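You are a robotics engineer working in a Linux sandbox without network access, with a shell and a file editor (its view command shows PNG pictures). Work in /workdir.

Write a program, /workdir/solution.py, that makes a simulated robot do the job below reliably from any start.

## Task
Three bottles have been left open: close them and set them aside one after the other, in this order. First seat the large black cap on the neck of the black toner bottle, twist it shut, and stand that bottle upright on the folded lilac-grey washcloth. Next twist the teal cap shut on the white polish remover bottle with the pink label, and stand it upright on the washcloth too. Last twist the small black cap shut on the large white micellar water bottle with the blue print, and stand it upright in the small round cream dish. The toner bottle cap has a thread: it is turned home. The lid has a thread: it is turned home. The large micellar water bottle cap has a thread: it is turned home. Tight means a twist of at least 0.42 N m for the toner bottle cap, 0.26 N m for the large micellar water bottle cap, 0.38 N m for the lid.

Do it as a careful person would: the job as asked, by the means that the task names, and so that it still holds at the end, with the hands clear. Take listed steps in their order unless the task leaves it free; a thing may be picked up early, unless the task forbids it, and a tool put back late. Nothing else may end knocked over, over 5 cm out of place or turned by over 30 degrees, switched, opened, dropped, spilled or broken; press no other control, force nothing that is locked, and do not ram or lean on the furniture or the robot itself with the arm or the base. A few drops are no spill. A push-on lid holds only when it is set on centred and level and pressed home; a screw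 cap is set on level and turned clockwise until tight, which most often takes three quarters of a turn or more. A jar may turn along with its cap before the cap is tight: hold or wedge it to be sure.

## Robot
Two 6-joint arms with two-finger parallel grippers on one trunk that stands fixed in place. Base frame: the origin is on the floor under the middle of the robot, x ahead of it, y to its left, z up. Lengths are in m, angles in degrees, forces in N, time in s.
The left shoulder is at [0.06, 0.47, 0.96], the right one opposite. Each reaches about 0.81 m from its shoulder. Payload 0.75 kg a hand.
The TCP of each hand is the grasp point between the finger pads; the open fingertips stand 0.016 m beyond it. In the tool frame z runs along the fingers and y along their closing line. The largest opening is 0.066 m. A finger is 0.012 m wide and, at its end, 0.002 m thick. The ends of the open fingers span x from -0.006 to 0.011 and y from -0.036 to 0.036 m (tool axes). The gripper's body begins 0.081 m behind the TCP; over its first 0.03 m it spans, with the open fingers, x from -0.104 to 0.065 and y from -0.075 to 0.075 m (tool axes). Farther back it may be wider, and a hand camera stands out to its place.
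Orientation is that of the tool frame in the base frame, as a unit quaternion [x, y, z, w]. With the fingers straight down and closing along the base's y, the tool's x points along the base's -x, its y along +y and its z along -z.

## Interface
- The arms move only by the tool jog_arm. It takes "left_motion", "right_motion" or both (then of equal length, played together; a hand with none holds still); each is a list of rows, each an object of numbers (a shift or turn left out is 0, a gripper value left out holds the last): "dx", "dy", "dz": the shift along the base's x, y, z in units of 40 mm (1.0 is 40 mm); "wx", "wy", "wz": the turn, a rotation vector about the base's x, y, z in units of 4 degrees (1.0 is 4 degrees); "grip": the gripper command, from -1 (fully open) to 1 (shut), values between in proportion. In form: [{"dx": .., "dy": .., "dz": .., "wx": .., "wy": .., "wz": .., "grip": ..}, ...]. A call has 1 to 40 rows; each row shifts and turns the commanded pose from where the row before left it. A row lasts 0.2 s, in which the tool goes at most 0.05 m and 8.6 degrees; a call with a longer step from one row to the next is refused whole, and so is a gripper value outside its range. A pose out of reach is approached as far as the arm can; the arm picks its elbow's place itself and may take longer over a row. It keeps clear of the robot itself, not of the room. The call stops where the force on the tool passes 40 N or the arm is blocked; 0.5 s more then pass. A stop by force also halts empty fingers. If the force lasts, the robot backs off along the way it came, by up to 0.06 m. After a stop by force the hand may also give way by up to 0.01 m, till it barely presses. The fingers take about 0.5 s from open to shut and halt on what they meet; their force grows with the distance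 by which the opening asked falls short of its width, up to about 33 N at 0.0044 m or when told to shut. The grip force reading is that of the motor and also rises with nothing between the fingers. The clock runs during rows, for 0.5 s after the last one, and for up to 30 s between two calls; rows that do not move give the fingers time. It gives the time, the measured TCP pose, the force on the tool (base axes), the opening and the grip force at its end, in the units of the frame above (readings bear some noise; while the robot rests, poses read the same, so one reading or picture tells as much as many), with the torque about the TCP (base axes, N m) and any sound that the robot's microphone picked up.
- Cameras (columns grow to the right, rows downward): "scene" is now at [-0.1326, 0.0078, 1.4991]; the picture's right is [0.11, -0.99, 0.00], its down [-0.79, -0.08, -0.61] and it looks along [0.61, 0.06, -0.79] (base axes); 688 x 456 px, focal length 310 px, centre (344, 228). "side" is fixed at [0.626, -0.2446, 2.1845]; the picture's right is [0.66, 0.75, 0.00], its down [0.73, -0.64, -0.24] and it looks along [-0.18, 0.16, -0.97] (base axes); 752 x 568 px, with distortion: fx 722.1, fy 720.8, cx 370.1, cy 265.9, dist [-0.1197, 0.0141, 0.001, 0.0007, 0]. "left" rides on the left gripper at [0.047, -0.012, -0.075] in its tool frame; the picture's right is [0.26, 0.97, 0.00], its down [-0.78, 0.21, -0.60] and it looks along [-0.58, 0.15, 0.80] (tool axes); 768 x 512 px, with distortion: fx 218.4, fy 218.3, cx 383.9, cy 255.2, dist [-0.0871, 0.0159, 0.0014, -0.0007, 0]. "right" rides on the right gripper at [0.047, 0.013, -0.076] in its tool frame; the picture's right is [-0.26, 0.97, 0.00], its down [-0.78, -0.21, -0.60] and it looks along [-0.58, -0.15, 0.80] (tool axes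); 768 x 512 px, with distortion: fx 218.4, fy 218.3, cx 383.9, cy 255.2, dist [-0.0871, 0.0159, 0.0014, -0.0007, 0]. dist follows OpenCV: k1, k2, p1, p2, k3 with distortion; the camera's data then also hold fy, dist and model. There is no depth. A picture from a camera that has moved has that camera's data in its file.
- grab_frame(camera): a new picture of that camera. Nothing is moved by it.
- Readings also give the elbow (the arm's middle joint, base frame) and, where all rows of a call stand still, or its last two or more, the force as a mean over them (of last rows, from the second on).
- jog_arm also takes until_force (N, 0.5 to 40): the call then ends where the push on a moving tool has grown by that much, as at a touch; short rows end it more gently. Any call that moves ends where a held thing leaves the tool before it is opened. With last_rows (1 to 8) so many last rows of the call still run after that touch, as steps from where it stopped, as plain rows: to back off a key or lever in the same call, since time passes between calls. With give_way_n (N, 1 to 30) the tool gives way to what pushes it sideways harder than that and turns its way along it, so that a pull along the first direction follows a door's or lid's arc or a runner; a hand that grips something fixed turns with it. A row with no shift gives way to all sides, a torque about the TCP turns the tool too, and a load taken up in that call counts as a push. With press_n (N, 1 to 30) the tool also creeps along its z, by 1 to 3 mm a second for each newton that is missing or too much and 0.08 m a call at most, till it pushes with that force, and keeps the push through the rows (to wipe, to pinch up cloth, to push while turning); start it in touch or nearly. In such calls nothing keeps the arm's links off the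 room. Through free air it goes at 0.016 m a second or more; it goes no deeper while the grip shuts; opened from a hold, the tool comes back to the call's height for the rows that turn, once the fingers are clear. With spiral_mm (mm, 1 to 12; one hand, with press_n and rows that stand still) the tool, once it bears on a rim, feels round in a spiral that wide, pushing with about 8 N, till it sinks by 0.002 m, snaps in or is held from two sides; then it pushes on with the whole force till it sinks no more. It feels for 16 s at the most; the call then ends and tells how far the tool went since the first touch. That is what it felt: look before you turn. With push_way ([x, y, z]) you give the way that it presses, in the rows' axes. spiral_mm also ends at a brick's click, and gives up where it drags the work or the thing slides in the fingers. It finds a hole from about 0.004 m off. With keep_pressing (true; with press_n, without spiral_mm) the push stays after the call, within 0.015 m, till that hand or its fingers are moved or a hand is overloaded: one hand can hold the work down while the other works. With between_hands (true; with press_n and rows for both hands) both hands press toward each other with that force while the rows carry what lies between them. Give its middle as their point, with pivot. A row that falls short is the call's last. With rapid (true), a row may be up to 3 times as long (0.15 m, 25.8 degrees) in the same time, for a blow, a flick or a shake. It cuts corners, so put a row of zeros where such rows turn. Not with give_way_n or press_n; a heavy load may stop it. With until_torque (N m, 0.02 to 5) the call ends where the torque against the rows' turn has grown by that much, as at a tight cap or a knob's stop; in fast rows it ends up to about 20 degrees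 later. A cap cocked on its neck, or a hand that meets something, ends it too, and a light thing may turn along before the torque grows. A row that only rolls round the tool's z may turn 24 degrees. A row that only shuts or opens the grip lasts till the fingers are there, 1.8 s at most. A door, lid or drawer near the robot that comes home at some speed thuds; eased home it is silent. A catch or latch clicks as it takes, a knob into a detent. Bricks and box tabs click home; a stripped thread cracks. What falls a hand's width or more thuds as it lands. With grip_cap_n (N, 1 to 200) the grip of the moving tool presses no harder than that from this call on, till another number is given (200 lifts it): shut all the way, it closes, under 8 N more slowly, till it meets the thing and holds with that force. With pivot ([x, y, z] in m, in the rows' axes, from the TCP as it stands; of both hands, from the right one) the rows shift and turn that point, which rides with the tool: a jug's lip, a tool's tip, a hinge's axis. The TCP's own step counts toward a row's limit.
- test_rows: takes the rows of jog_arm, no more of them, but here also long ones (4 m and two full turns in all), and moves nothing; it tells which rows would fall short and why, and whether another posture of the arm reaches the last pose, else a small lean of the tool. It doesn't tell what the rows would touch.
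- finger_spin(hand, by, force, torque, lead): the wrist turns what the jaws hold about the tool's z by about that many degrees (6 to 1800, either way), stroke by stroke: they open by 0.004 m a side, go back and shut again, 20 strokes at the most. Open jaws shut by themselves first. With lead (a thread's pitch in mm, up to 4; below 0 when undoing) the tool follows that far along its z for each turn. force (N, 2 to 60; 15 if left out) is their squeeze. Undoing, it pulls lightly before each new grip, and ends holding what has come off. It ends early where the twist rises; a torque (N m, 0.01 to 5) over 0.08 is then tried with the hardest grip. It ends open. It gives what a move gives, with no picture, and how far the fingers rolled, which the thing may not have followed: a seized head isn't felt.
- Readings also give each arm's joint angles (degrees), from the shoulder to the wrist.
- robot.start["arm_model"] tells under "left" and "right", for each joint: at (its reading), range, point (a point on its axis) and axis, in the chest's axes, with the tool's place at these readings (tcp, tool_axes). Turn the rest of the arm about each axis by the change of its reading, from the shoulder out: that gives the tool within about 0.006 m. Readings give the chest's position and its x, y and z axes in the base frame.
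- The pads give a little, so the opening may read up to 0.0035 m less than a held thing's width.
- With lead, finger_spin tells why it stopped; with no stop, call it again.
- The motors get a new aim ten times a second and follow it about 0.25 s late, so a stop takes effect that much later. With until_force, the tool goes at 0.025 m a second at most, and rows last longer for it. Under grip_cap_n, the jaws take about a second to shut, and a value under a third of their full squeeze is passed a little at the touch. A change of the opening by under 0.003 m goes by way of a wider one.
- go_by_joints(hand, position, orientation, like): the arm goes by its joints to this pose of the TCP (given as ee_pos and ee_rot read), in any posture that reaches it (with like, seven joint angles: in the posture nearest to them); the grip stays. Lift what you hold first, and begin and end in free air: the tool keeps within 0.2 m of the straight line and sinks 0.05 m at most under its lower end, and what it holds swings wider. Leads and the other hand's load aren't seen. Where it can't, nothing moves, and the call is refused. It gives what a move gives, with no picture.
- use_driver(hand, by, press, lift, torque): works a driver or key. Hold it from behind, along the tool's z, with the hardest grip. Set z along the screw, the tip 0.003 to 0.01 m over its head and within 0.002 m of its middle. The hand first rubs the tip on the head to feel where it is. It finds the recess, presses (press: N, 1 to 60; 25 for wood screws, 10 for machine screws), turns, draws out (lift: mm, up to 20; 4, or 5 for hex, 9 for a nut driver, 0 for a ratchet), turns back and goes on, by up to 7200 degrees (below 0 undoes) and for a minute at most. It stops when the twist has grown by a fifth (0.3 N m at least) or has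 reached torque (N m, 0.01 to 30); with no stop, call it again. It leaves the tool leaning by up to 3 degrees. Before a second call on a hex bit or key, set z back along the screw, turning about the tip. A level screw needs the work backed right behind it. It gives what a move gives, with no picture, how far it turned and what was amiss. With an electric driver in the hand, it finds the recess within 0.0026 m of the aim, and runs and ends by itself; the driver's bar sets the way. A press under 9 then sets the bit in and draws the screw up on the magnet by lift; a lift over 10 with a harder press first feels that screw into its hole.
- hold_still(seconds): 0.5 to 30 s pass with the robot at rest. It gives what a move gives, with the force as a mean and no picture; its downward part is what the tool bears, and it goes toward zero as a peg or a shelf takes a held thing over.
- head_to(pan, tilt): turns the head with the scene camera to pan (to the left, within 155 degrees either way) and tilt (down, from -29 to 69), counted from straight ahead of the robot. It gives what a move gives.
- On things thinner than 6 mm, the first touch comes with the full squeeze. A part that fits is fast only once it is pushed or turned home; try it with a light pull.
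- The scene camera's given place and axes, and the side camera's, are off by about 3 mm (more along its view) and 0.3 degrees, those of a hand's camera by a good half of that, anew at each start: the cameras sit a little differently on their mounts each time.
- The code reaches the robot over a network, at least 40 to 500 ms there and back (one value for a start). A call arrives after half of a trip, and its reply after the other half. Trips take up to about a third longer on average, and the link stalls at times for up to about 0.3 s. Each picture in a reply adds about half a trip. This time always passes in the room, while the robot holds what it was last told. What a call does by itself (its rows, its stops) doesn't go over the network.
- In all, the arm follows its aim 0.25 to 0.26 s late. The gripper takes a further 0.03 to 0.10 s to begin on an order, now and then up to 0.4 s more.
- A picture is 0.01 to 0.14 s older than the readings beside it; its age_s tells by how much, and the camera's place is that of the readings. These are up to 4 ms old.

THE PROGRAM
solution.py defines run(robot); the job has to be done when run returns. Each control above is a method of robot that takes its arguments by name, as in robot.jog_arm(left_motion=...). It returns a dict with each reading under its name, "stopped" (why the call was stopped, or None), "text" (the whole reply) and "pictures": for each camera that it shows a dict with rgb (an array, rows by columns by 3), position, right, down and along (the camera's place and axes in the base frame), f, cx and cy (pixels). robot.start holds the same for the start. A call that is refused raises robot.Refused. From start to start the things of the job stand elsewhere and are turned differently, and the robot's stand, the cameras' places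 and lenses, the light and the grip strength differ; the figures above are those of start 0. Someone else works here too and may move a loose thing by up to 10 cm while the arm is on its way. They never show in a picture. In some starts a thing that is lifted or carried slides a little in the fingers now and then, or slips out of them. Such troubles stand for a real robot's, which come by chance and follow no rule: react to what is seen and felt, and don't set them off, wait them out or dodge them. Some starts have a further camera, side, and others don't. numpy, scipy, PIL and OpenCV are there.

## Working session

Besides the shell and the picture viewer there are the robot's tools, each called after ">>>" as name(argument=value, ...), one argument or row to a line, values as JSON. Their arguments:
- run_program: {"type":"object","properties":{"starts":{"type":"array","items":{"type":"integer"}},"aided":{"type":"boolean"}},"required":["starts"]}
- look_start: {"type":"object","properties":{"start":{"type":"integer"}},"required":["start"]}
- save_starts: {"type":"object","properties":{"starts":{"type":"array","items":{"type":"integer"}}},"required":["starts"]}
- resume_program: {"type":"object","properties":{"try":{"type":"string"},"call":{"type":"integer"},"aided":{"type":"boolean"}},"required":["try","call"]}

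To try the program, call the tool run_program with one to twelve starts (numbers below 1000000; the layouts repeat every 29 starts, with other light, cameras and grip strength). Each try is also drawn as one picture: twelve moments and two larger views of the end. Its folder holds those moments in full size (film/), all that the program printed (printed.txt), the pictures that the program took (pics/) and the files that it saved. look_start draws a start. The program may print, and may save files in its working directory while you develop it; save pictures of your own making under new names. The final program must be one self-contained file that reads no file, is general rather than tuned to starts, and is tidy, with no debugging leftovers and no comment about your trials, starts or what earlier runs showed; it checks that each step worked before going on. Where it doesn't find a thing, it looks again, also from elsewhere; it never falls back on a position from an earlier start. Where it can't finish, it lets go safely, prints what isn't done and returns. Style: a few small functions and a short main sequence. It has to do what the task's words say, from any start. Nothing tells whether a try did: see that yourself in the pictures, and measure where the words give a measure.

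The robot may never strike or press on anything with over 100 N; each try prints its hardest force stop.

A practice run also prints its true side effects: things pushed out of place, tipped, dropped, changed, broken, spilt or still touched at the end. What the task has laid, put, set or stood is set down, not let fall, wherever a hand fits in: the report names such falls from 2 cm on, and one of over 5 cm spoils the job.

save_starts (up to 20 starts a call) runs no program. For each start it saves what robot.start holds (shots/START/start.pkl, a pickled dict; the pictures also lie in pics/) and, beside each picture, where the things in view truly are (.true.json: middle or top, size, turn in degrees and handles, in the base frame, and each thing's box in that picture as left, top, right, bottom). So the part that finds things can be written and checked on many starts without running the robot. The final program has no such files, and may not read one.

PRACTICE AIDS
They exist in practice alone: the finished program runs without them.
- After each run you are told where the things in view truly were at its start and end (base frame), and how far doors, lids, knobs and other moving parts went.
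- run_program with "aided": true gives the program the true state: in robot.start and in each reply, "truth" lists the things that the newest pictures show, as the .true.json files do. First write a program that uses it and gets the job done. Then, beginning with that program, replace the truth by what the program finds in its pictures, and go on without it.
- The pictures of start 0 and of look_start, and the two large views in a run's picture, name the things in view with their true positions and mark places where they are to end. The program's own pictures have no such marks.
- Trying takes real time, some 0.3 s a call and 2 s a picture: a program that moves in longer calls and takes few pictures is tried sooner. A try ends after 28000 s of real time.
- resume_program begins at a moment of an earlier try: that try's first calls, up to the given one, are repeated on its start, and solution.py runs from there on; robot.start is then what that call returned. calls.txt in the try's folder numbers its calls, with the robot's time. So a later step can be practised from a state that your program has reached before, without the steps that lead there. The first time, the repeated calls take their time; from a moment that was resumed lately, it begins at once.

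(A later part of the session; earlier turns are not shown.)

View /workdir/v.png

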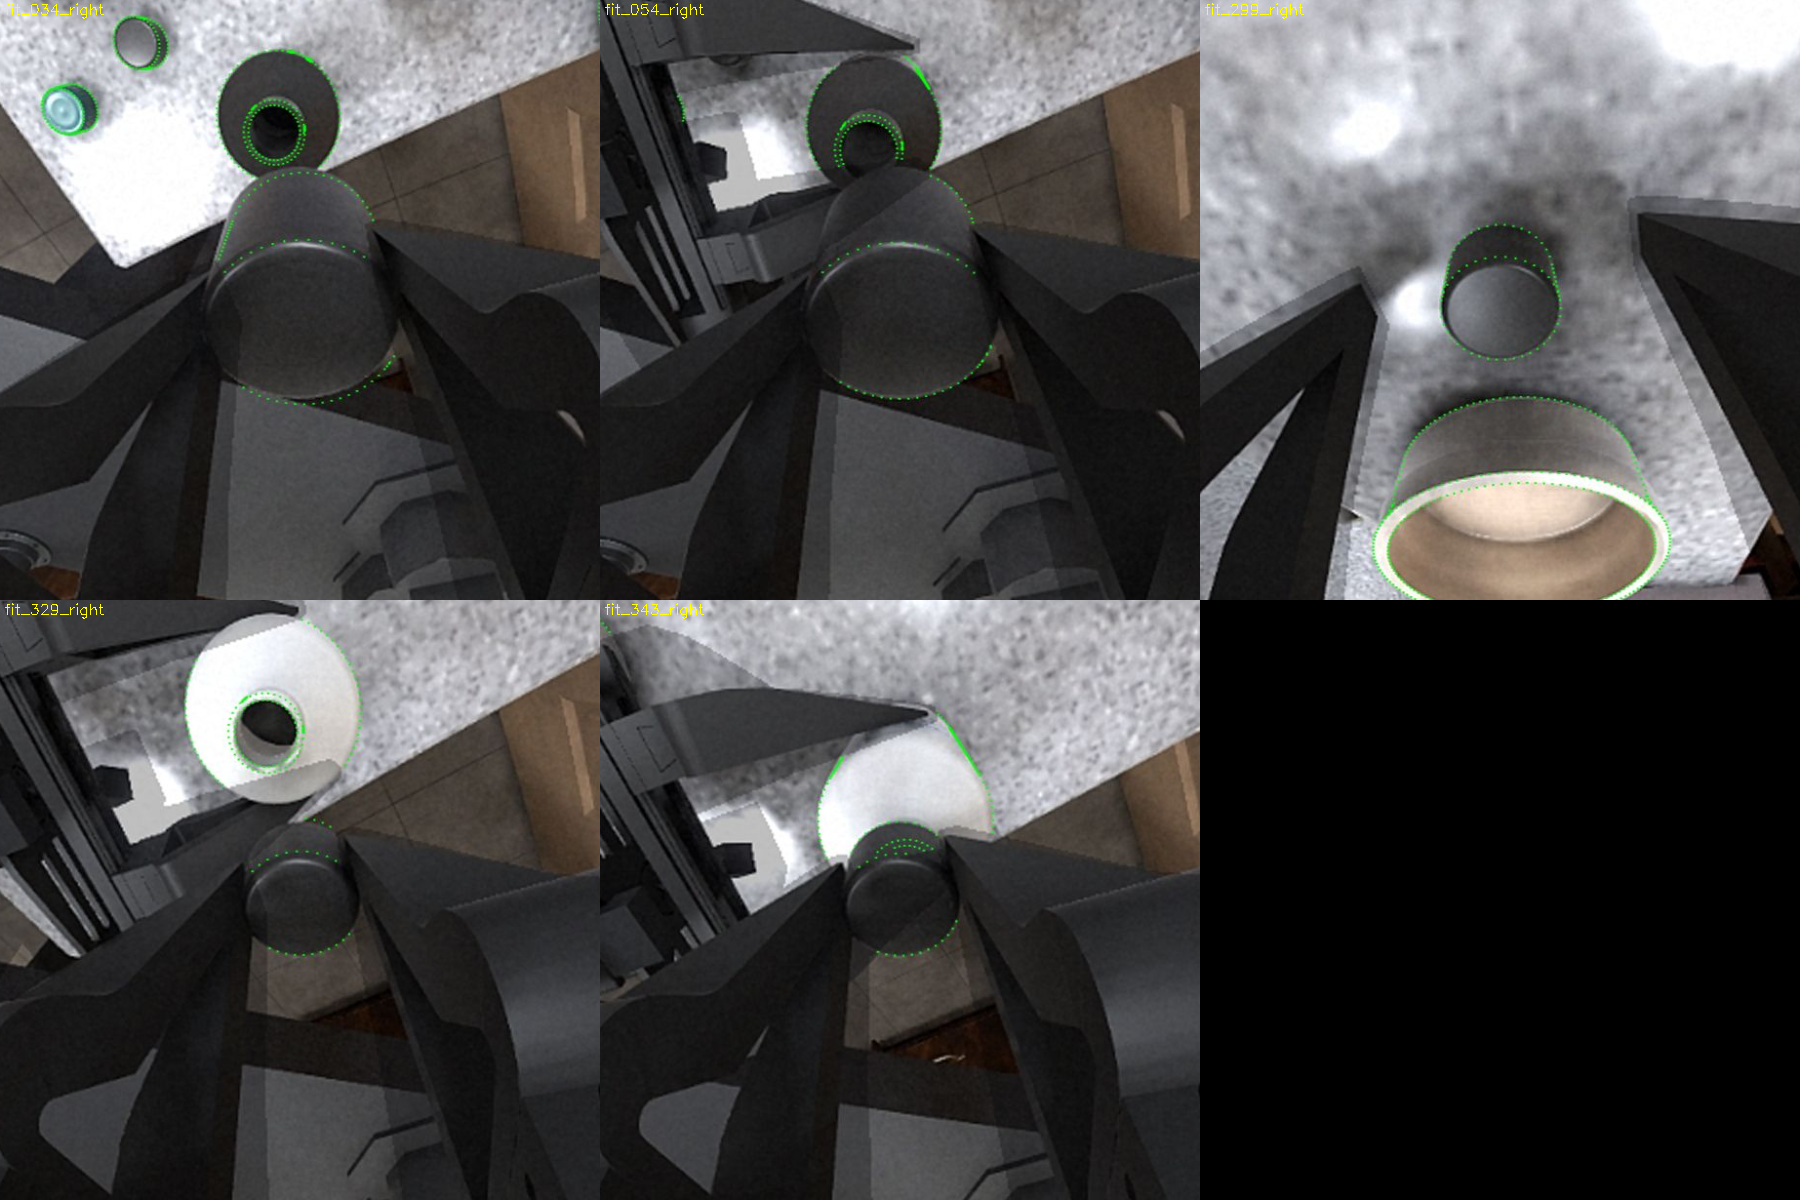

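```bash
cd /workdir && ls && wc -l src/*.py && cat src/10_head.py src/20_thing.py src/30_view.py
```

```text
V.pkl
a1.py
a10.py
a11.py
a12.py
a13.py
a14.py
a2.py
a3.py
a4.py
a5.py
a6.py
a7.py
a8.py
a9.py
build.sh
dev
kin.py
l.sh
lib.py
m.py
m_scene.png
m_side.png
old
pics
runs
s.sh
shots
solution.py
src
start0
sub.py
tools.py
v.png
vis.py
   93 src/10_head.py
   79 src/20_thing.py
  126 src/30_view.py
   79 src/35_find.py
  206 src/40_arm.py
  144 src/50_world.py
   78 src/60_plan.py
  158 src/70_steps.py
  963 total
"""Close three bottles and set them aside.

The right hand works from above: it brings each bottle within reach of both arms and puts its cap on.
The left hand works from the side: it holds the bottle against the twist and carries it to its place.
All the things are round, so they are found by fitting their outlines to the pictures. The same fit
keeps track of how far each hand truly is from where its motors say.
"""
import copy

import cv2
import numpy as np
from scipy.spatial.transform import Rotation

X, Y, Z = np.eye(3)
DEG = np.pi / 180

COUNTER_HEIGHT, COUNTER_THICKNESS = 0.82, 0.02
SINK_MIDDLE, SINK_RADII = np.array([0.275, 0.402]), np.array([0.165, 0.252])  # from the counter's corner
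CLOTH_SIZE, CLOTH_THICKNESS = np.array([0.28, 0.138]), 0.012
DISH_FLOOR = 0.008

# In mm: the side profile as (radius, height), the radius of the opening in the top, the height of a grip
# from above, and rings (colour, radius, height) on which the thing shows a colour.
THINGS = {
    "toner bottle": dict(
        profile=[(20, 0), (22, 3), (22, 128), (20.3, 132), (9.2, 143), (9.2, 156)], bore=7.8, grip=117,
        marks=[("black", 14, 12), ("black", 14, 70), ("black", 14, 120)]),
    "dish": dict(
        profile=[(32.5, 0), (39.5, 4), (40.5, 25), (43, 33)], bore=38.8, grip=0, marks=[("cream", 28, 25)]),
    "teal cap": dict(profile=[(13.7, 0), (13, 17), (12.5, 18)], bore=0, grip=19.5, marks=[("teal", 7, 12)]),
    "large black cap": dict(profile=[(19.8, 0), (19.6, 39), (19, 40)], bore=0, grip=34, marks=[("black", 11, 4)]),
    "small black cap": dict(profile=[(12.8, 0), (12.7, 17.5)], bore=0, grip=19.5, marks=[("black", 7, 2)]),
    "micellar water bottle": dict(
        profile=[(25, 0), (27, 3), (27, 102), (25.5, 105), (9.2, 121), (9.2, 134)], bore=7.7, grip=93,
        marks=[("bluish", 16, 35), ("white", 17, 103), ("dim", 3, 134)]),
    "polish remover bottle": dict(
        profile=[(21, 0), (24, 4), (24, 91), (21.3, 96.7), (11, 113.5), (11, 126)], bore=0, grip=83, mouth=133,
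        marks=[("reddish", 14, 40), ("white", 15, 93), ("dim", 5, 126)]),
}
STANDING = np.array([0.01, 0.01, 1e-4, 1e-3, 1e-3])  # how unsure the pose of a thing on the counter is
GOOD_MATCH = 0.45
UNSEEN = 0.35  # how much of any colour a hidden pixel is taken to show

SHOULDER = {"left": np.array([0.06, 0.47, 0.96]), "right": np.array([0.06, -0.47, 0.96])}
JOINT_SIGN = {"left": np.array([-1, 1, 1, -1, 1, -1]), "right": np.ones(6)}
JOINT_AXES = (Z, Y, Y, Z, Y, Z)
HAND_LENGTH, WRIST_REACH, FULL_OPENING = 0.1997, 0.593, 0.066
LINKS = (0 * Z, 0.05955 * X + 0.3 * Z, 0.3 * Z, 0 * Z, 0 * Z, HAND_LENGTH * Z)
FINGER_OUTLINE = np.array([[17.8, 54.8, -30], [9.2, 32.8, 16], [-1.2, 32.6, 16], [-17.4, 37.1, -30]]) / 1000
# How far a joint's command runs ahead of the joint while its angle grows or shrinks.
LEAD_GROWING = np.array([0.14, -0.25, 0.0, 0.12, 0.15, 0.18]) * DEG
LEAD_SHRINKING = np.array([-0.14, -2.38, -0.72, -0.12, -0.3, -0.18]) * DEG
WRIST_FRICTION = 0.08
SIDE_LEAN = 80 * DEG
ROLL_LIMIT = 168 * DEG
PARKED = {"left": np.array([0.5, 0.47, 1.02]), "right": np.array([0.25, -0.35, 1.1])}
ENOUGH_ROOM, AMPLE_ROOM = 0.008, 0.018
TRAVEL_HEIGHT, SIDE_TRAVEL_HEIGHT = COUNTER_HEIGHT + 0.22, COUNTER_HEIGHT + 0.115


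class Trouble(Exception):
    """A step did not work."""


def turn(vector):
    return Rotation.from_rotvec(vector).as_matrix()


def length(vectors):
    return np.linalg.norm(vectors, axis=-1)


def unit(vectors):
    return vectors / (length(vectors)[..., None] + 1e-12)


def ring(radius, count):
    angles = np.linspace(0, 2 * np.pi, count, endpoint=False)
    return radius * np.c_[np.cos(angles), np.sin(angles), 0 * angles]


def grid(xs, ys, zs=(0,)):
    return np.stack(np.meshgrid(xs, ys, zs), -1).reshape(-1, 3)


def filled(corners):
    """Points all over the convex body with these corners."""
    return np.linspace(corners[:, None], corners[None], 9).reshape(-1, 3)


MOUNT_SHIFTS = grid(*[np.linspace(-0.005, 0.005, 21)] * 3)


class Thing:
    """A solid of revolution. Its pose is the middle of its foot and its tilt about x and y."""

    def __init__(self, name, foot=(0, 0, 0), axis=Z):
        kind = THINGS[name]
        self.name, self.marks, self.bore, self.grip_height = name, kind["marks"], kind["bore"] / 1000, kind["grip"] / 1000
        self.radii, self.heights = np.array(kind["profile"]).T / 1000
        self.radius, self.height = self.radii.max(), self.heights[-1]
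        self.mouth = kind.get("mouth", 1000 * self.height) / 1000
        self.pose = np.zeros(5)
        self.put(foot, axis)

    def put(self, foot, axis=Z):
        self.pose[:] = *foot, *(unit(np.cross(Z, axis)) * np.arccos(np.clip(axis[2], -1, 1)))[:2]

    @property
    def foot(self):
        return self.pose[:3].copy()

    @property
    def axes(self):
        return turn([*self.pose[3:], 0])

    @property
    def axis(self):
        return self.axes[:, 2]

    def at(self, height):
        return self.foot + height * self.axis

    def rings(self, grow=0):
        """Points round each corner of the profile."""
        return np.vstack([ring(radius + grow, 10) + self.at(height) for radius, height in zip(self.radii, self.heights)])

    def outline(self, eye, step=0.002):
        """Points and tangents of the silhouette and of the top rim, as seen from eye."""
        eye = (eye - self.foot) @ self.axes
        radii, heights = np.r_[0, self.radii, 0], np.r_[0, self.heights, self.height]
        rise, spread = np.diff(heights), np.diff(radii)
        facing = -spread * (eye[2] - heights[:-1]) - rise * radii[:-1]
        points, tangents = [], []
        for i in range(1, len(radii) - 1):
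            around = ring(1, max(40, int(2 * np.pi * radii[i] / step)))
            below, above = (rise[k] * (around @ eye) + facing[k] > 0 for k in (i - 1, i))
            around = around[below | above if i == len(radii) - 2 else below != above]
            points.append(around * radii[i] + heights[i] * Z)
            tangents.append(np.cross(Z, around))
            limit = rise[i] * length(eye[:2])
            if abs(facing[i]) < limit:
                for angle in np.arctan2(eye[1], eye[0]) + np.array([1, -1]) * np.arccos(-facing[i] / limit):
                    out = np.array([np.cos(angle), np.sin(angle), 0])
                    slope = spread[i] * out + rise[i] * Z
                    count = max(1, int(rise[i] / step))
                    points.append(radii[i] * out + heights[i] * Z + np.outer((np.arange(count) + 0.5) / count, slope))
                    tangents.append(np.tile(unit(slope), (count, 1)))
        if self.bore and eye[2] > self.height:
            around = ring(1, max(40, int(2 * np.pi * self.bore / step)))
            points.append(around * self.bore + self.height * Z)
            tangents.append(np.cross(Z, around))
        return np.vstack(points) @ self.axes.T + self.foot, np.vstack(tangents) @ self.axes.T

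    def hides(self, points, eye, grow):
        """Which of the points lie behind this thing."""
        start = (points - self.foot) @ self.axes
        ray = (eye - points) @ self.axes + 1e-9
        nearest = -(start[:, :2] * ray[:, :2]).sum(1) / (ray[:, :2] ** 2).sum(1)
        along = np.c_[nearest, (self.heights - start[:, 2:]) / ray[:, 2:]]
        probe = start[:, None] + along[..., None] * ray[:, None]
        inside = length(probe[..., :2]) < np.interp(probe[..., 2], self.heights, self.radii) + grow
        inside &= np.abs(probe[..., 2] - self.height / 2) < self.height / 2 + 1e-6
        return (inside & (along > 0.003) & (along < 1)).any(1)

    def distance(self, points):
        """About how far the points are from this thing as it stands upright."""
        aside, above = length(points[..., :2] - self.pose[:2]), points[..., 2] - self.pose[2]
        radius = np.interp(above - 0.005, self.heights[1:], self.radii[1:])
        return np.maximum(aside - radius, above - self.height)


class View:
    """A picture with its camera."""

    def __init__(self, picture):
        self.image = picture["rgb"].astype(np.float32)
        self.given = (np.array(picture["position"], float),
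                      Rotation.from_matrix(np.c_[picture["right"], picture["down"], picture["along"]]).as_matrix())
        self.eye, self.axes = self.given
        self.focal = np.array([picture["f"], picture.get("fy", picture["f"])])
        self.centre = np.array([picture["cx"], picture["cy"]]) - 0.5
        self.dist = np.array(picture.get("dist", np.zeros(5)), float)
        self.free = np.ones(self.image.shape[:2], np.uint8)
        smooth = cv2.GaussianBlur(self.image, (0, 0), 1.0)
        gx, gy = cv2.Sobel(smooth, cv2.CV_32F, 1, 0) / 8, cv2.Sobel(smooth, cv2.CV_32F, 0, 1) / 8
        xx, yy, xy = (gx * gx).sum(2), (gy * gy).sum(2), (gx * gy).sum(2)
        self.directions = np.dstack([xx - yy, 2 * xy]) / (xx + yy + 100)[..., None]

    def project(self, points):
        seen = (points - self.eye) @ self.axes
        x, y = (seen[..., k] / np.maximum(seen[..., 2], 1e-3) for k in (0, 1))
        k1, k2, p1, p2, k3 = self.dist
        r2 = x * x + y * y
        gain = 1 + r2 * (k1 + r2 * (k2 + r2 * k3))
        u = x * gain + 2 * p1 * x * y + p2 * (r2 + 2 * x * x)
        v = y * gain + 2 * p2 * x * y + p1 * (r2 + 2 * y * y)
        return np.clip(np.stack([u, v], -1) * self.focal + self.centre, -5000, 5000)

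    def cover(self, corners):
        """Mark what lies behind a convex body as hidden."""
        points = filled(corners)
        points = points[(points - self.eye) @ self.axes[:, 2] > 0.005]
        if len(points):
            cv2.fillConvexPoly(self.free, cv2.convexHull(self.project(points).astype(np.int32)), 0)

    def at(self, image, points):
        return sample(image, self.project(points))

    def contour(self, thing, others=()):
        """The visible outline: points, their pixels, normals and weights, and the share that is visible."""
        points, tangents = thing.outline(self.eye)
        shown = (self.at(self.free, points) > 0) & ~thing.hides(points, self.eye, -0.0003)
        for other in others:
            if other.name != thing.name:
                shown &= ~other.hides(points, self.eye, 0.001)
        points = points[shown]
        pixels = self.project(points)
        step = self.project(points + 0.001 * tangents[shown]) - pixels
        return points, pixels, unit(step)[:, ::-1] * [-1, 1], np.minimum(1, length(step)), shown.mean()

    def edges(self, pixels, normals, reach):
        """How far along each normal the nearest clear edge lies, and how clear it is (0 to 1)."""
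        steps = np.arange(-reach - 1, reach + 1.1, 0.5)
        across = np.linspace(-1.4, 1.4, 5)[:, None] * (normals[:, ::-1] * [1, -1])[:, None, None]
        strip = sample(self.image, pixels[:, None, None] + steps[:, None, None] * normals[:, None, None] + across)
        strip = strip.mean(2)
        change, steps = length(strip[:, 2:] - strip[:, :-2]), steps[2:-2]
        before, here, after = change[:, :-2], change[:, 1:-1], change[:, 2:]
        peaks = here * ((here >= before) & (here >= after))
        best = np.arange(len(pixels)), np.argmax(np.sqrt(peaks) * np.exp(-0.5 * (steps / reach) ** 2), 1)
        fine = 0.25 * (before - after)[best] / np.minimum((before - 2 * here + after)[best], -1e-6)
        return steps[best[1]] + np.clip(fine, -0.25, 0.25), np.minimum(1, peaks[best] / 50)

    def measure(self, thing, others, reach):
        """For the visible outline: pixel offsets to the edges, their change with a twist of the
        thing about the origin, the edges' clarity and the points' weights."""
        points, pixels, normals, weights, _ = self.contour(thing, others)
        if not len(points):
            return np.zeros(0), np.zeros((0, 6)), np.zeros(0), np.zeros(0)
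        offsets, clarity = self.edges(pixels, normals, reach)
        slope = np.stack([((self.project(points + 1e-4 * e) - pixels) * normals).sum(1) / 1e-4 for e in (X, Y, Z)], 1)
        return offsets, np.c_[slope, np.cross(points, slope)], clarity, weights

    def match(self, thing, others=()):
        """The share of the visible outline that lies on edges of its own direction."""
        points, pixels, normals, weights, _ = self.contour(thing, others)
        if not len(points):
            return 0
        field = sample(self.edge_field(1.0), pixels)
        aligned = (field * doubled(normals)).sum(1) > 0.01 + 0.6 * length(field)
        return np.average(aligned & (np.abs(self.edges(pixels, normals, 3)[0]) < 1.2), weights=weights)

    def edge_field(self, blur):
        """Edge directions (as doubled angles) of about unit size, spread over a few pixels."""
        return cv2.GaussianBlur(self.directions * self.free[..., None], (0, 0), blur)

    def agreement(self, field, places, normals, weights):
        """How well an outline fits the edge field at each of many places."""
        return (self.at(field, places) * doubled(normals)).sum(2) @ weights / (weights.sum() + 1e-9)


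def doubled(normals):
    return np.c_[normals[:, 0] ** 2 - normals[:, 1] ** 2, 2 * normals[:, 0] * normals[:, 1]]


def sample(image, pixels):
    table = np.asarray(pixels, np.float32).reshape(len(pixels), -1, 2)
    return cv2.remap(image, table, None, cv2.INTER_LINEAR).reshape(pixels.shape[:-1] + image.shape[2:])


def twist_about(point):
    """The matrix that turns a shift and turn about point into one about the origin."""
    matrix = np.eye(6)
    matrix[:3, 3:] = np.cross(point, np.eye(3)).T
    return matrix


def robust_step(slopes, offsets, weights, prior, drift, reach):
    """One least-squares step that discounts stray edges. Returns the step and the information after it."""
    step = np.zeros(len(drift))
    for scale in np.maximum(0.5, reach / np.array([1, 2, 4, 4])):
        trust = 0.3 * weights / (1 + ((offsets - slopes @ step) / scale) ** 2) ** 2
        information = slopes.T @ (slopes * trust[:, None]) + prior
        step = np.linalg.solve(information, slopes.T @ (trust * offsets) - prior @ drift)
    return step, information


def fit(view, thing, spread, others=(), reaches=(6, 4, 3, 2, 2)):
    """Move one thing onto its outline in a view whose camera is taken as known."""
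    first, prior = thing.pose.copy(), np.diag(np.array(spread) ** -2.0)
    for reach in reaches:
        offsets, slopes, clarity, weights = view.measure(thing, others, reach)
        slopes = slopes @ twist_about(thing.foot)[:, :5]
        thing.pose += robust_step(slopes, offsets, weights * clarity, prior, thing.pose - first, reach)[0]
    return view.match(thing, others)
```

```bash
cd /workdir && cat src/35_find.py src/40_arm.py
```

```text
class Counter:
    """The counter top, found by its corner: it is light against the dark cupboard below."""

    def __init__(self, view):
        light = np.log(cv2.GaussianBlur(view.image[..., 2], (0, 0), 1) + 10)
        steps = np.linspace(0.01, 0.3, 20)
        inner, outer = (np.r_[grid([side], steps), grid(steps, [side])] - COUNTER_THICKNESS * Z for side in (0.005, -0.005))
        corners = grid(np.arange(0.1, 0.45, 0.004), np.arange(-0.3, 0.15, 0.004), [COUNTER_HEIGHT])
        found = []
        for axes in turn(np.outer(np.arange(-55, -34, 2) * DEG, Z)):
            inside, outside = (corners[:, None] + points @ axes.T for points in (inner, outer))
            seen = view.at(view.free, inside) * view.at(view.free, outside)
            score = (np.clip(view.at(light, inside) - view.at(light, outside), -1, 1.5) * seen).mean(1)
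            found.append((score.max(), corners[score.argmax()], axes))
        score, self.corner, self.axes = max(found, key=lambda item: item[0])
        if score < 0.4:
            raise Trouble("the counter was not found")

    def margin(self, points):
        """How far the points are from the counter's edges and from the sink."""
        flat = ((points - self.corner) @ self.axes)[..., :2]
        return np.minimum(flat.min(-1), (length((flat - SINK_MIDDLE) / SINK_RADII) - 1) * SINK_RADII.mean())

    def places(self, step, margin):
        places = grid(np.arange(0, 0.48, step), np.arange(0, 0.4, step)) @ self.axes.T + self.corner
        return places[self.margin(places) > margin]


def colour_maps(view, counter):
    """How strongly (0 to 1) each pixel shows each colour, with the counter taken as grey."""
    places = counter.places(0.01, 0.01)
    grey = np.median(view.at(view.image, places)[view.at(view.free, places) > 0], 0)
    red, green, blue = np.log((cv2.GaussianBlur(view.image, (0, 0), 0.8) + 3) / (grey + 3)).transpose(2, 0, 1)
    light = (red + green + blue) / 3
    pale = light > -0.6
    lilac = np.clip(pale * (np.minimum(red, blue) - green) / 0.035, 0, 1)
    maps = {"black": -light / 0.9, "dim": 0.4 - light / 0.4, "white": 0.1 + light / 0.3 - 0.5 * lilac,
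            "teal": (green - red) / 0.15, "cream": pale * (red - blue) / 0.15, "lilac": lilac,
            "bluish": pale * (0.6 + (blue - red) / 0.08), "reddish": pale * (0.6 + (red - blue) / 0.08)}
    return {name: np.where(view.free, np.clip(value, 0, 1), UNSEEN).astype(np.float32) for name, value in maps.items()}


def find_cloth(view, counter):
    """The washcloth's middle and the direction of its long side."""
    lilac = colour_maps(view, counter)["lilac"]
    middles = grid(np.arange(-0.03, 0.2, 0.005), np.arange(0.2, 0.6, 0.005), [CLOTH_THICKNESS])
    middles = middles @ counter.axes.T + counter.corner
    sheet = grid(*(np.arange(0.005, size, 0.01) - size / 2 for size in CLOTH_SIZE))
    found = []
    for axes in counter.axes @ turn(np.outer(np.arange(60, 121, 5) * DEG, Z)):
        score = view.at(lilac, middles[:, None] + sheet @ axes.T).mean(1)
        found.append((score.max(), middles[score.argmax()], axes[:, 0]))
    score, middle, along = max(found, key=lambda item: item[0])
    if score < UNSEEN + 0.1:
        raise Trouble("the washcloth was not found")
    return middle, along


def search(views, counter, name, others):
    """Look all over the counter for a thing. Returns how like it the best place is, and that place."""
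    steps, places = np.arange(-0.0135, 0.015, 0.003), counter.places(0.03, -0.015)
    shifts = grid(steps, steps) @ counter.axes.T
    feet, scores = places[:, None] + shifts, np.zeros((len(places), len(shifts)))
    for view in copy.deepcopy(views):
        for other in others:
            view.cover(other.rings(0.003))
        field, colours = view.edge_field(1.0), colour_maps(view, counter)
        for i, place in enumerate(places):
            thing = Thing(name, place)
            points, _, normals, weights, shown = view.contour(thing)
            if shown > 0.3:
                score = view.agreement(field, shifts[:, None] + points[::2], normals[::2], weights[::2]) * shown
                for colour, radius, height in thing.marks:
                    score *= view.at(colours[colour], feet[i, :, None] + (ring(radius, 10) + height * Z) / 1000).mean(1)
                scores[i] += score / len(views)
    scores *= counter.margin(feet) > 0
    return scores.max(), feet.reshape(-1, 3)[scores.argmax()]


def chain(side, angles):
    """TCP, tool axes and Jacobian of an arm."""
    point, axes, pivots = SHOULDER[side], np.eye(3), []
    for angle, axis, link in zip(angles, JOINT_AXES, LINKS):
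        pivots.append((point, axes @ axis))
        axes = axes @ turn(axis * angle)
        point = point + axes @ link
    return point, axes, np.array([np.r_[np.cross(axis, point - at), axis] for at, axis in pivots]).T


def finger_parts(opening):
    """The fingers as convex parts in tool axes."""
    cuts = [grid(xs, (-0.001, thick), [z]) + Y * opening / 2 for xs, thick, z in (
        ((-0.006, 0.011), 0.003, 0.017), ((-0.014, 0.019), 0.022, -0.03),
        ((-0.02, 0.021), 0.044, -0.05), ((-0.03, 0.021), 0.044, -0.08))]
    return [np.vstack(cuts[i:i + 2]) * [1, sign, 1] for i in range(3) for sign in (1, -1)]


def hand_parts(side, opening):
    """The fingers, their rail, the hand's camera and the motor with its bracket."""
    return finger_parts(opening) + [
        grid((-0.033, 0.024), (-0.077, 0.077), (-0.11, -0.081)),
        grid((0.02, 0.065), (-0.03, 0.005) if side == "left" else (-0.005, 0.03), (-0.1, -0.062)),
        grid((-0.112, 0.025), (-0.03, 0.03), (-0.17, -0.095))]


class Arm:
    """One arm. Its poses are the true ones: the readings corrected by the joint errors seen so far.

    The hand's attitude is given by lean (outward from straight down) and roll (about the fingers).
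    """

    def __init__(self, robot, side, joint_error):
        self.robot, self.side = robot, side
        self.joint_error, self.mount_error = joint_error, np.zeros(3)
        self.mount_evidence = -(length(MOUNT_SHIFTS) / 0.012) ** 2
        self.read(robot.start)
        self.lean, self.roll = 0, self.angles[5]
        self.lead = (LEAD_GROWING + LEAD_SHRINKING) / 2
        self.command = self.angles + self.lead

    def read(self, reply):
        self.angles = np.delete(reply[self.side + "_joint angles"], 2) * DEG * JOINT_SIGN[self.side]
        tcp, _, jacobian = chain(self.side, self.angles)
        self.angles[:3] += np.linalg.solve(jacobian[:3, :3], reply[self.side + "_ee_pos"] - tcp)
        self.opening, self.elbow = reply[self.side + "_opening"], reply[self.side + "_elbow"]
        self.twist = reply[self.side + "_torque"][2]
        return reply

    @property
    def tcp(self):
        return chain(self.side, self.angles + self.joint_error)[0]

    @property
    def axes(self):
        return chain(self.side, self.angles + self.joint_error)[1]

    def parts(self, camera):
        """The convex parts of the arm that a camera may see."""
        if camera == self.side:
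            return [part @ self.axes.T + self.tcp for part in finger_parts(self.opening)]
        joints = SHOULDER[self.side], self.elbow, self.tcp - HAND_LENGTH * self.axes[:, 2]
        knobs = [grid(*[(-0.04, 0.04)] * 3) + joint for joint in joints]
        hand = [part @ self.axes.T + self.tcp for part in hand_parts(self.side, self.opening)]
        return hand + [np.vstack(knobs[:2]), np.vstack(knobs[1:])]

    def find_mount(self, view):
        """Learn how far the hand's camera is off its given place, by where it sees the dark open fingers."""
        grey, shifts = view.image.mean(2), MOUNT_SHIFTS[:, None] - self.mount_error
        for sign in (1, -1):
            corners = FINGER_OUTLINE * [1, sign, 1]
            for start, end in zip(corners, corners[1:]):
                pixels = view.project((np.linspace(start, end, 12)[1:-1] - shifts) @ self.axes.T + self.tcp)
                outward = sign * unit(np.gradient(pixels, axis=1))[..., ::-1] * [-1, 1]
                contrast = sample(grey, pixels + outward) - sample(grey, pixels - outward)
                self.mount_evidence += np.tanh(np.abs(contrast) / 60).mean(1)
        self.mount_error = MOUNT_SHIFTS[np.argmax(self.mount_evidence)]

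    def correct(self, view):
        """Put the hand's camera where it truly is. Returns its twist per change of the joint errors."""
        read_tcp, read_axes, _ = chain(self.side, self.angles)
        tcp, axes, jacobian = chain(self.side, self.angles + self.joint_error)
        change = axes @ read_axes.T
        view.eye = tcp + change @ (view.given[0] - read_tcp) + axes @ self.mount_error
        view.axes = change @ view.given[1]
        return twist_about(tcp) @ jacobian

    def least_lean(self, tcps):
        """How far the hand has to lean to reach these points."""
        way = tcps - SHOULDER[self.side]
        far = length(way)
        stretch = (far ** 2 + HAND_LENGTH ** 2 - WRIST_REACH ** 2) / (2 * far * HAND_LENGTH)
        return np.where(stretch < 1, np.arcsin(way[..., 2] / far) + np.arcsin(np.clip(stretch, -1, 1)), np.pi)

    def swept(self, tcps, lean, roll, opening):
        """Points all over the hand for each of these places of the TCP."""
        points = np.vstack([filled(part) for part in hand_parts(self.side, opening)])
        points = points[np.unique(np.round(points / 0.015) @ [1, 100, 10000], return_index=True)[1]]
        way = tcps - SHOULDER[self.side]
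        angles = np.arctan2(way[:, 1], way[:, 0]), np.pi - np.maximum(lean, self.least_lean(tcps)), np.ones(len(way)) * roll
        return tcps[:, None] + points @ Rotation.from_euler("ZYZ", np.transpose(angles)).inv().as_matrix()

    def way_in(self, tcp, thing):
        """The points by which the open hand comes to its grip on a thing: from above, or from the side."""
        if self.side == "right":
            return np.array([[*tcp[:2], TRAVEL_HEIGHT], tcp + (thing.height - thing.grip_height + 0.032) * Z, tcp])
        out = unit((tcp - SHOULDER[self.side]) * [1, 1, 0])
        far, near = SHOULDER[self.side] + 0.46 * out, tcp - 0.06 * out
        return np.array([[*far[:2], SIDE_TRAVEL_HEIGHT], [*near[:2], SIDE_TRAVEL_HEIGHT], near, tcp])

    def solve(self, tcp, lean, roll, angles):
        """The joint angles for a pose, starting from angles near them."""
        lean = max(lean, self.least_lean(tcp))
        up = np.array([-np.sin(lean) * np.cos(roll), np.sin(lean) * np.sin(roll), -np.cos(lean)])
        joint, angle = (5, roll) if self.side == "right" else (3, 0)
        angles, moving = angles.copy(), np.arange(6) != joint
        angles[joint] = angle
        for _ in range(30):
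            point, axes, jacobian = chain(self.side, angles + self.joint_error)
            miss = np.r_[tcp - point, np.cross(axes @ up, Z)[:2]]
            if length(miss) < 1e-5:
                return angles
            step = np.linalg.solve(jacobian[:5, moving], miss)
            angles[moving] += step * min(1, 0.3 / np.abs(step).max())
            angles[2] = max(angles[2], 20 * DEG)
        raise Trouble(f"the {self.side} hand cannot reach {np.round(tcp, 3)}")

    def jog(self, rows):
        return self.read(self.robot.jog_arm(**{self.side + "_motion": rows}))

    def send(self, commands):
        """Run through commanded joint angles."""
        rows = []
        for command in commands:
            (tcp, axes, _), (new_tcp, new_axes, _) = chain(self.side, self.command), chain(self.side, command)
            row = np.r_[(new_tcp - tcp) / 0.04, Rotation.from_matrix(new_axes @ axes.T).as_rotvec() / (4 * DEG)]
            parts = int(max(length(row[:3]) / 1.2, length(row[3:]) / 2.1)) + 1
            rows += [dict(zip(("dx", "dy", "dz", "wx", "wy", "wz"), (row / parts).tolist()))] * parts
            self.command = command
        for first in range(0, len(rows), 40):
            reply = self.jog(rows[first:first + 40])
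            if reply["stopped"] or "out of reach" in reply["text"]:
                self.command = self.angles
                raise Trouble(f"the {self.side} arm was stopped: {reply['stopped'] or 'out of reach'}")

    def follow(self, path, touching=False):
        """Run through joint angles, with each command ahead of its joint by what friction holds back.
        In free air, what is still missing at the end is made up in the next move."""
        commands = []
        for angles, change in zip(path, np.diff([self.angles, *path], axis=0) * len(path)):
            self.lead = np.select([change > 0.04 * DEG, change < -0.04 * DEG], [LEAD_GROWING, LEAD_SHRINKING], self.lead)
            commands.append(angles + self.lead)
        self.send(commands)
        if not touching:
            self.lead = np.clip(self.command - self.angles, LEAD_SHRINKING, LEAD_GROWING)
            self.command = self.angles + self.lead

    def spin(self, angle):
        """Roll the wrist alone."""
        self.roll += angle
        self.send([self.command + np.eye(6)[5] * angle])

    def move(self, tcp, lean=None, roll=None, step=0.02, touching=False):
        """Go there in a straight line."""
        start = np.r_[self.tcp, self.lean, self.roll]
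        goal = np.r_[tcp, self.lean if lean is None else lean, self.roll if roll is None else roll]
        count = int(max(length((goal - start)[:3]) / step, length((goal - start)[3:]) / (7 * DEG))) + 1
        path = [self.angles]
        for pose in np.linspace(start, goal, count + 1)[1:]:
            path.append(self.solve(pose[:3], *pose[3:], path[-1]))
        self.lean, self.roll = goal[3:]
        self.follow(path[1:], touching)

    def settle(self, tcp, step=0.008):
        """Go there, and repeat short moves until the TCP rests within a millimetre."""
        for _ in range(5):
            if length((tcp - self.tcp) * [1, 1, 0.6]) < 0.001:
                break
            self.move(tcp, step=step)

    def lower(self, tcp, depth, push=0.005):
        """Sink from there in short steps until the hand stays behind by push. Tells whether it did."""
        for sunk in np.arange(0.003, depth + push, 0.003):
            self.move(tcp - sunk * Z, step=0.003, touching=True)
            if self.tcp[2] - (tcp[2] - sunk) > push:
                return True
        return False

    def relax(self):
        """Stop pushing."""
        self.lead, self.roll = (LEAD_GROWING + LEAD_SHRINKING) / 2, self.angles[5] * (self.side == "right")
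        self.follow([self.angles] * 2)

    def turn_sideways(self, tcp):
        """Change to the posture in which the hand points outward."""
        self.lean, self.roll = SIDE_LEAN, 0
        self.command = self.solve(tcp, self.lean, self.roll, np.array([0, 0.3, 2, 0, -0.4, 0])) + self.lead
        tcp, axes, _ = chain(self.side, self.command)
        like = np.insert(self.command * JOINT_SIGN[self.side] / DEG, 2, 0)
        self.read(self.robot.go_by_joints(
            hand=self.side, position=tcp.tolist(), orientation=Rotation.from_matrix(axes).as_quat().tolist(), like=like.tolist()))

    def grip(self, *openings):
        self.jog([{"grip": float(np.clip(1 - 2 * opening / FULL_OPENING, -1, 1))} for opening in openings] + [{}])
```

```bash
cd /workdir && cat src/50_world.py src/60_plan.py
```

```text
class World:
    """What is known of the things, the arms' errors and the head camera's error, with its covariance."""

    def __init__(self, robot):
        self.robot = robot
        self.slots = {"right": slice(0, 6), "left": slice(6, 12), "scene": slice(12, 18)}
        self.slots.update({name: slice(18 + 5 * i, 23 + 5 * i) for i, name in enumerate(THINGS)})
        arm_spread = np.array([1, 1, 1.5, 2.5, 2.5, 3]) * DEG
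        spread = np.r_[arm_spread, arm_spread, [0.003] * 3, [0.3 * DEG] * 3, np.tile(STANDING, len(THINGS))]
        self.state, self.covariance = np.zeros(len(spread)), np.diag(spread ** 2)
        self.arms = {side: Arm(robot, side, self.state[self.slots[side]]) for side in SHOULDER}
        self.left, self.right = self.arms["left"], self.arms["right"]
        self.things = {name: Thing(name) for name in THINGS}
        for name, thing in self.things.items():
            thing.pose = self.state[self.slots[name]]
        self.known, self.riding, self.counter = [], {}, None

    def note(self, thing, foot, spread=STANDING, axis=Z):
        """Start a thing afresh at a place."""
        slot = self.slots[thing.name]
        thing.put(foot, axis)
        self.covariance[slot, :] = self.covariance[:, slot] = 0
        self.covariance[slot, slot] = np.diag(np.array(spread) ** 2)
        self.forget(thing)
        self.known.append(thing)

    def forget(self, thing):
        self.riding.pop(thing, None)
        if thing in self.known:
            self.known.remove(thing)

    def loosen(self, name, spread):
        index = self.slots[name].start + np.arange(len(spread))
        self.covariance[index, index] += np.array(spread) ** 2

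    def correct(self, view):
        if view.camera in self.arms:
            return self.arms[view.camera].correct(view)
        error = self.state[self.slots["scene"]]
        view.eye, view.axes = view.given[0] + error[:3], turn(error[3:]) @ view.given[1]
        return twist_about(view.eye)

    def picture(self, camera):
        view = View(self.robot.grab_frame(camera=camera)["pictures"][camera])
        view.camera = camera
        self.correct(view)
        if camera in self.arms and self.arms[camera].opening > FULL_OPENING - 0.001:
            self.arms[camera].find_mount(view)
            self.correct(view)
        for arm in self.arms.values():
            for part in arm.parts(camera):
                view.cover(part)
        return view

    def attach(self, arm, thing):
        """From now on the thing rides with the hand."""
        self.forget(thing)
        self.riding[thing] = arm, (thing.foot - arm.tcp) @ arm.axes, thing.axis @ arm.axes

    def carried(self):
        """The things that ride with a hand, at their present places."""
        for thing, (arm, foot, axis) in self.riding.items():
            thing.put(arm.tcp + arm.axes @ foot, arm.axes @ axis)
        return list(self.riding)

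    def find_turn(self, view, span=8):
        """Search for the turn of the hand about its fingertips that lays all outlines on their edges."""
        arm = self.arms[view.camera]
        contours = [view.contour(thing, self.known) for thing in self.known]
        points, normals, weights = (np.concatenate([c[k] for c in contours])[::3] for k in (0, 2, 3))
        steps = np.arange(-span, span + 1) * DEG
        turns = grid(steps, steps, steps)
        places = np.einsum("kij,nj->kni", turn(turns), points - arm.tcp) + arm.tcp
        best = turns[np.argmax(view.agreement(view.edge_field(1.5), places, normals, weights))]
        jacobian = chain(arm.side, arm.angles + arm.joint_error)[2]
        return np.linalg.solve(jacobian.T @ jacobian + 1e-4 * np.eye(6), jacobian.T @ np.r_[0, 0, 0, -best])

    def update(self, view):
        """Fit the camera and the known things to a picture together. Returns each visible thing's match."""
        if view.camera in self.arms:
            self.loosen(view.camera, np.array([0.06, 0.06, 0.08, 0.15, 0.15, 0.15]) * DEG)
        for thing in self.known:
            self.loosen(thing.name, [0.0003] * 2)
        others = self.known + self.carried()
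        before, prior = self.state.copy(), np.linalg.inv(self.covariance)
        first = view.camera in self.arms and not self.arms[view.camera].joint_error.any()
        guess = self.find_turn(view) if first else 0
        used = [thing for thing in self.known if view.contour(thing, others)[4] > 0.2]
        matches = {}
        while used:
            if first:
                self.arms[view.camera].joint_error += guess
            for reach in (8, 6, 4, 3, 2, 2) if view.camera in self.arms else (3, 2, 2):
                motion, blocks = self.correct(view), []
                for thing in used:
                    offsets, slopes, clarity, weights = view.measure(thing, others, reach)
                    rows = np.zeros((len(offsets), len(before)))
                    rows[:, self.slots[view.camera]] = -slopes @ motion
                    rows[:, self.slots[thing.name]] = slopes @ twist_about(thing.foot)[:, :5]
                    blocks.append((rows, offsets, weights * clarity))
                step, information = robust_step(*map(np.concatenate, zip(*blocks)), prior, self.state - before, reach)
                self.state += step
            self.correct(view)
            matches.update({thing: view.match(thing, others) for thing in used})
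            worst = min(used, key=matches.get)
            if matches[worst] > GOOD_MATCH:
                self.covariance = np.linalg.inv(information)
                break
            used.remove(worst)
            self.state[:] = before
        self.correct(view)
        return matches

    def look(self, *cameras):
        """Take pictures and learn from them. Returns the things that are seen where they should be."""
        return {thing for camera in cameras for thing, match in self.update(self.picture(camera)).items() if match > GOOD_MATCH}

    def confirm(self, thing, *cameras):
        if not any(thing in self.look(camera) for camera in cameras):
            raise Trouble(f"the {thing.name} is not where it was")

    def inspect(self, thing, camera):
        """Measure how a carried thing sits in the fingers. Tells whether it was seen."""
        view, arm = self.picture(camera), self.riding[thing][0]
        self.update(view)
        others, expected, found = self.known + self.carried(), thing.pose.copy(), []
        for shift in grid((0, -0.004, 0.004), [0], (0, 0.004, 0.008)) @ arm.axes.T:
            thing.pose[:] = expected + [*shift, 0, 0]
            found.append((fit(view, thing, [0.002] * 3 + [3 * DEG] * 2, others) - 10 * length(shift), thing.pose.copy()))
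        match, thing.pose[:] = max(found, key=lambda item: item[0])
        if match > GOOD_MATCH:
            self.attach(arm, thing)
        self.carried()
        return match > GOOD_MATCH

    def find(self, views, things, least):
        """Search the views for things. Returns those that were not found."""
        for thing in things:
            likeness, foot = search(views, self.counter, thing.name, self.known)
            if likeness > least:
                self.note(thing, foot)
        return [thing for thing in things if thing not in self.known]


def room(points, things):
    """How near each set of points comes to the things."""
    return np.min([thing.distance(points).min(-1) for thing in things] + [np.full(points.shape[:-2], AMPLE_ROOM)], 0)


def along(corners, count):
    return np.concatenate([np.linspace(a, b, count) for a, b in zip(corners, corners[1:])])


def top_grip(arm, thing, others, held_lean=None):
    """The room that the best grip from above leaves, with its lean and roll."""
    way = arm.way_in(thing.at(thing.grip_height), thing)
    least = arm.least_lean(way[1])
    options = [(0, roll) for roll in sorted(np.arange(-150, 151, 15) * DEG, key=abs) if least < 0]
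    options += [(lean, 0) for lean in np.array([12, 24, 36]) * DEG if lean > least]
    best = (-1, 0, 0)
    for lean, roll in (option for option in options if held_lean in (None, option[0])):
        left = room(arm.swept(along(way, 3), lean, roll, FULL_OPENING), others).min()
        if left > best[0] + 0.001 + 0.02 * (lean - best[1]):
            best = (left, lean, roll)
        if left >= AMPLE_ROOM:
            break
    return best


def side_grip(bottle):
    """Where the left hand holds a bottle: as high as the right hand leaves room for."""
    return bottle.at(bottle.mouth - 0.058)


def working_room(world, bottle, cap, others):
    """The least room that the hands have if the bottle is closed where it stands."""
    left, right, top = world.left, world.right, bottle.at(bottle.mouth + cap.grip_height)
    if right.least_lean(top + 0.02 * Z) > 0 or left.least_lean(side_grip(bottle)) > SIDE_LEAN - 20 * DEG:
        return -1
    holding = left.swept(along(left.way_in(side_grip(bottle), bottle), 5), SIDE_LEAN, 0, FULL_OPENING)
    twisting = np.r_[ring(0.04, 20) + top - 0.03 * Z, ring(0.08, 40) + top + 0.03 * Z]
    return min(room(holding, others).min(), room(twisting, others), top_grip(right, cap, others + [bottle])[0])


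def work_place(world, bottle, cap):
    """Where to close the bottle: where it stands if that will do, else the roomiest place near it."""
    others = [thing for thing in world.known if thing not in (bottle, cap)]
    best = working_room(world, bottle, cap, others), bottle.foot
    if best[0] > ENOUGH_ROOM:
        return bottle.foot
    lean = top_grip(world.right, bottle, others + [cap])[1]
    for place in sorted(world.counter.places(0.01, bottle.radius + 0.015), key=lambda place: length(place - bottle.foot)):
        moved = Thing(bottle.name, place)
        left = min(room(moved.rings(), others + [cap]), working_room(world, moved, cap, others))
        if left > best[0]:
            left = min(left, top_grip(world.right, moved, others + [cap], lean)[0])
        if left > best[0] + 0.001:
            best = left, place
        if left >= AMPLE_ROOM:
            break
    if best[0] < 0:
        raise Trouble(f"there is no room to close the {bottle.name}")
    return best[1]


def route(world, arm, bottle, goal, roll):
    """TCP points by which a held bottle gets over goal: low, short, above the counter and clear of the things."""
    grip, best = arm.tcp - bottle.foot, (np.inf, None)
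    for lift in (0.032, 0.052):
        for via in [(bottle.foot + goal) / 2, *world.counter.places(0.03, 0)]:
            corners = np.array([[*point[:2], COUNTER_HEIGHT + lift] for point in (bottle.foot, via, goal)])
            feet = along(corners, 12)
            cost = length(np.diff(corners, axis=0)).sum() + 4 * lift - 2 * min(world.counter.margin(feet).min(), 0.03)
            if cost < best[0]:
                hand = arm.swept(feet + grip, arm.lean, np.linspace(arm.roll, roll, len(feet)), arm.opening)
                rooms = np.minimum(room(hand, world.known), room(feet[:, None] + bottle.rings() - bottle.foot, world.known))
                cost += 1000 * ((AMPLE_ROOM - rooms) ** 2).sum()
            if cost < best[0]:
                best = cost, corners + grip
    return best[1]
```

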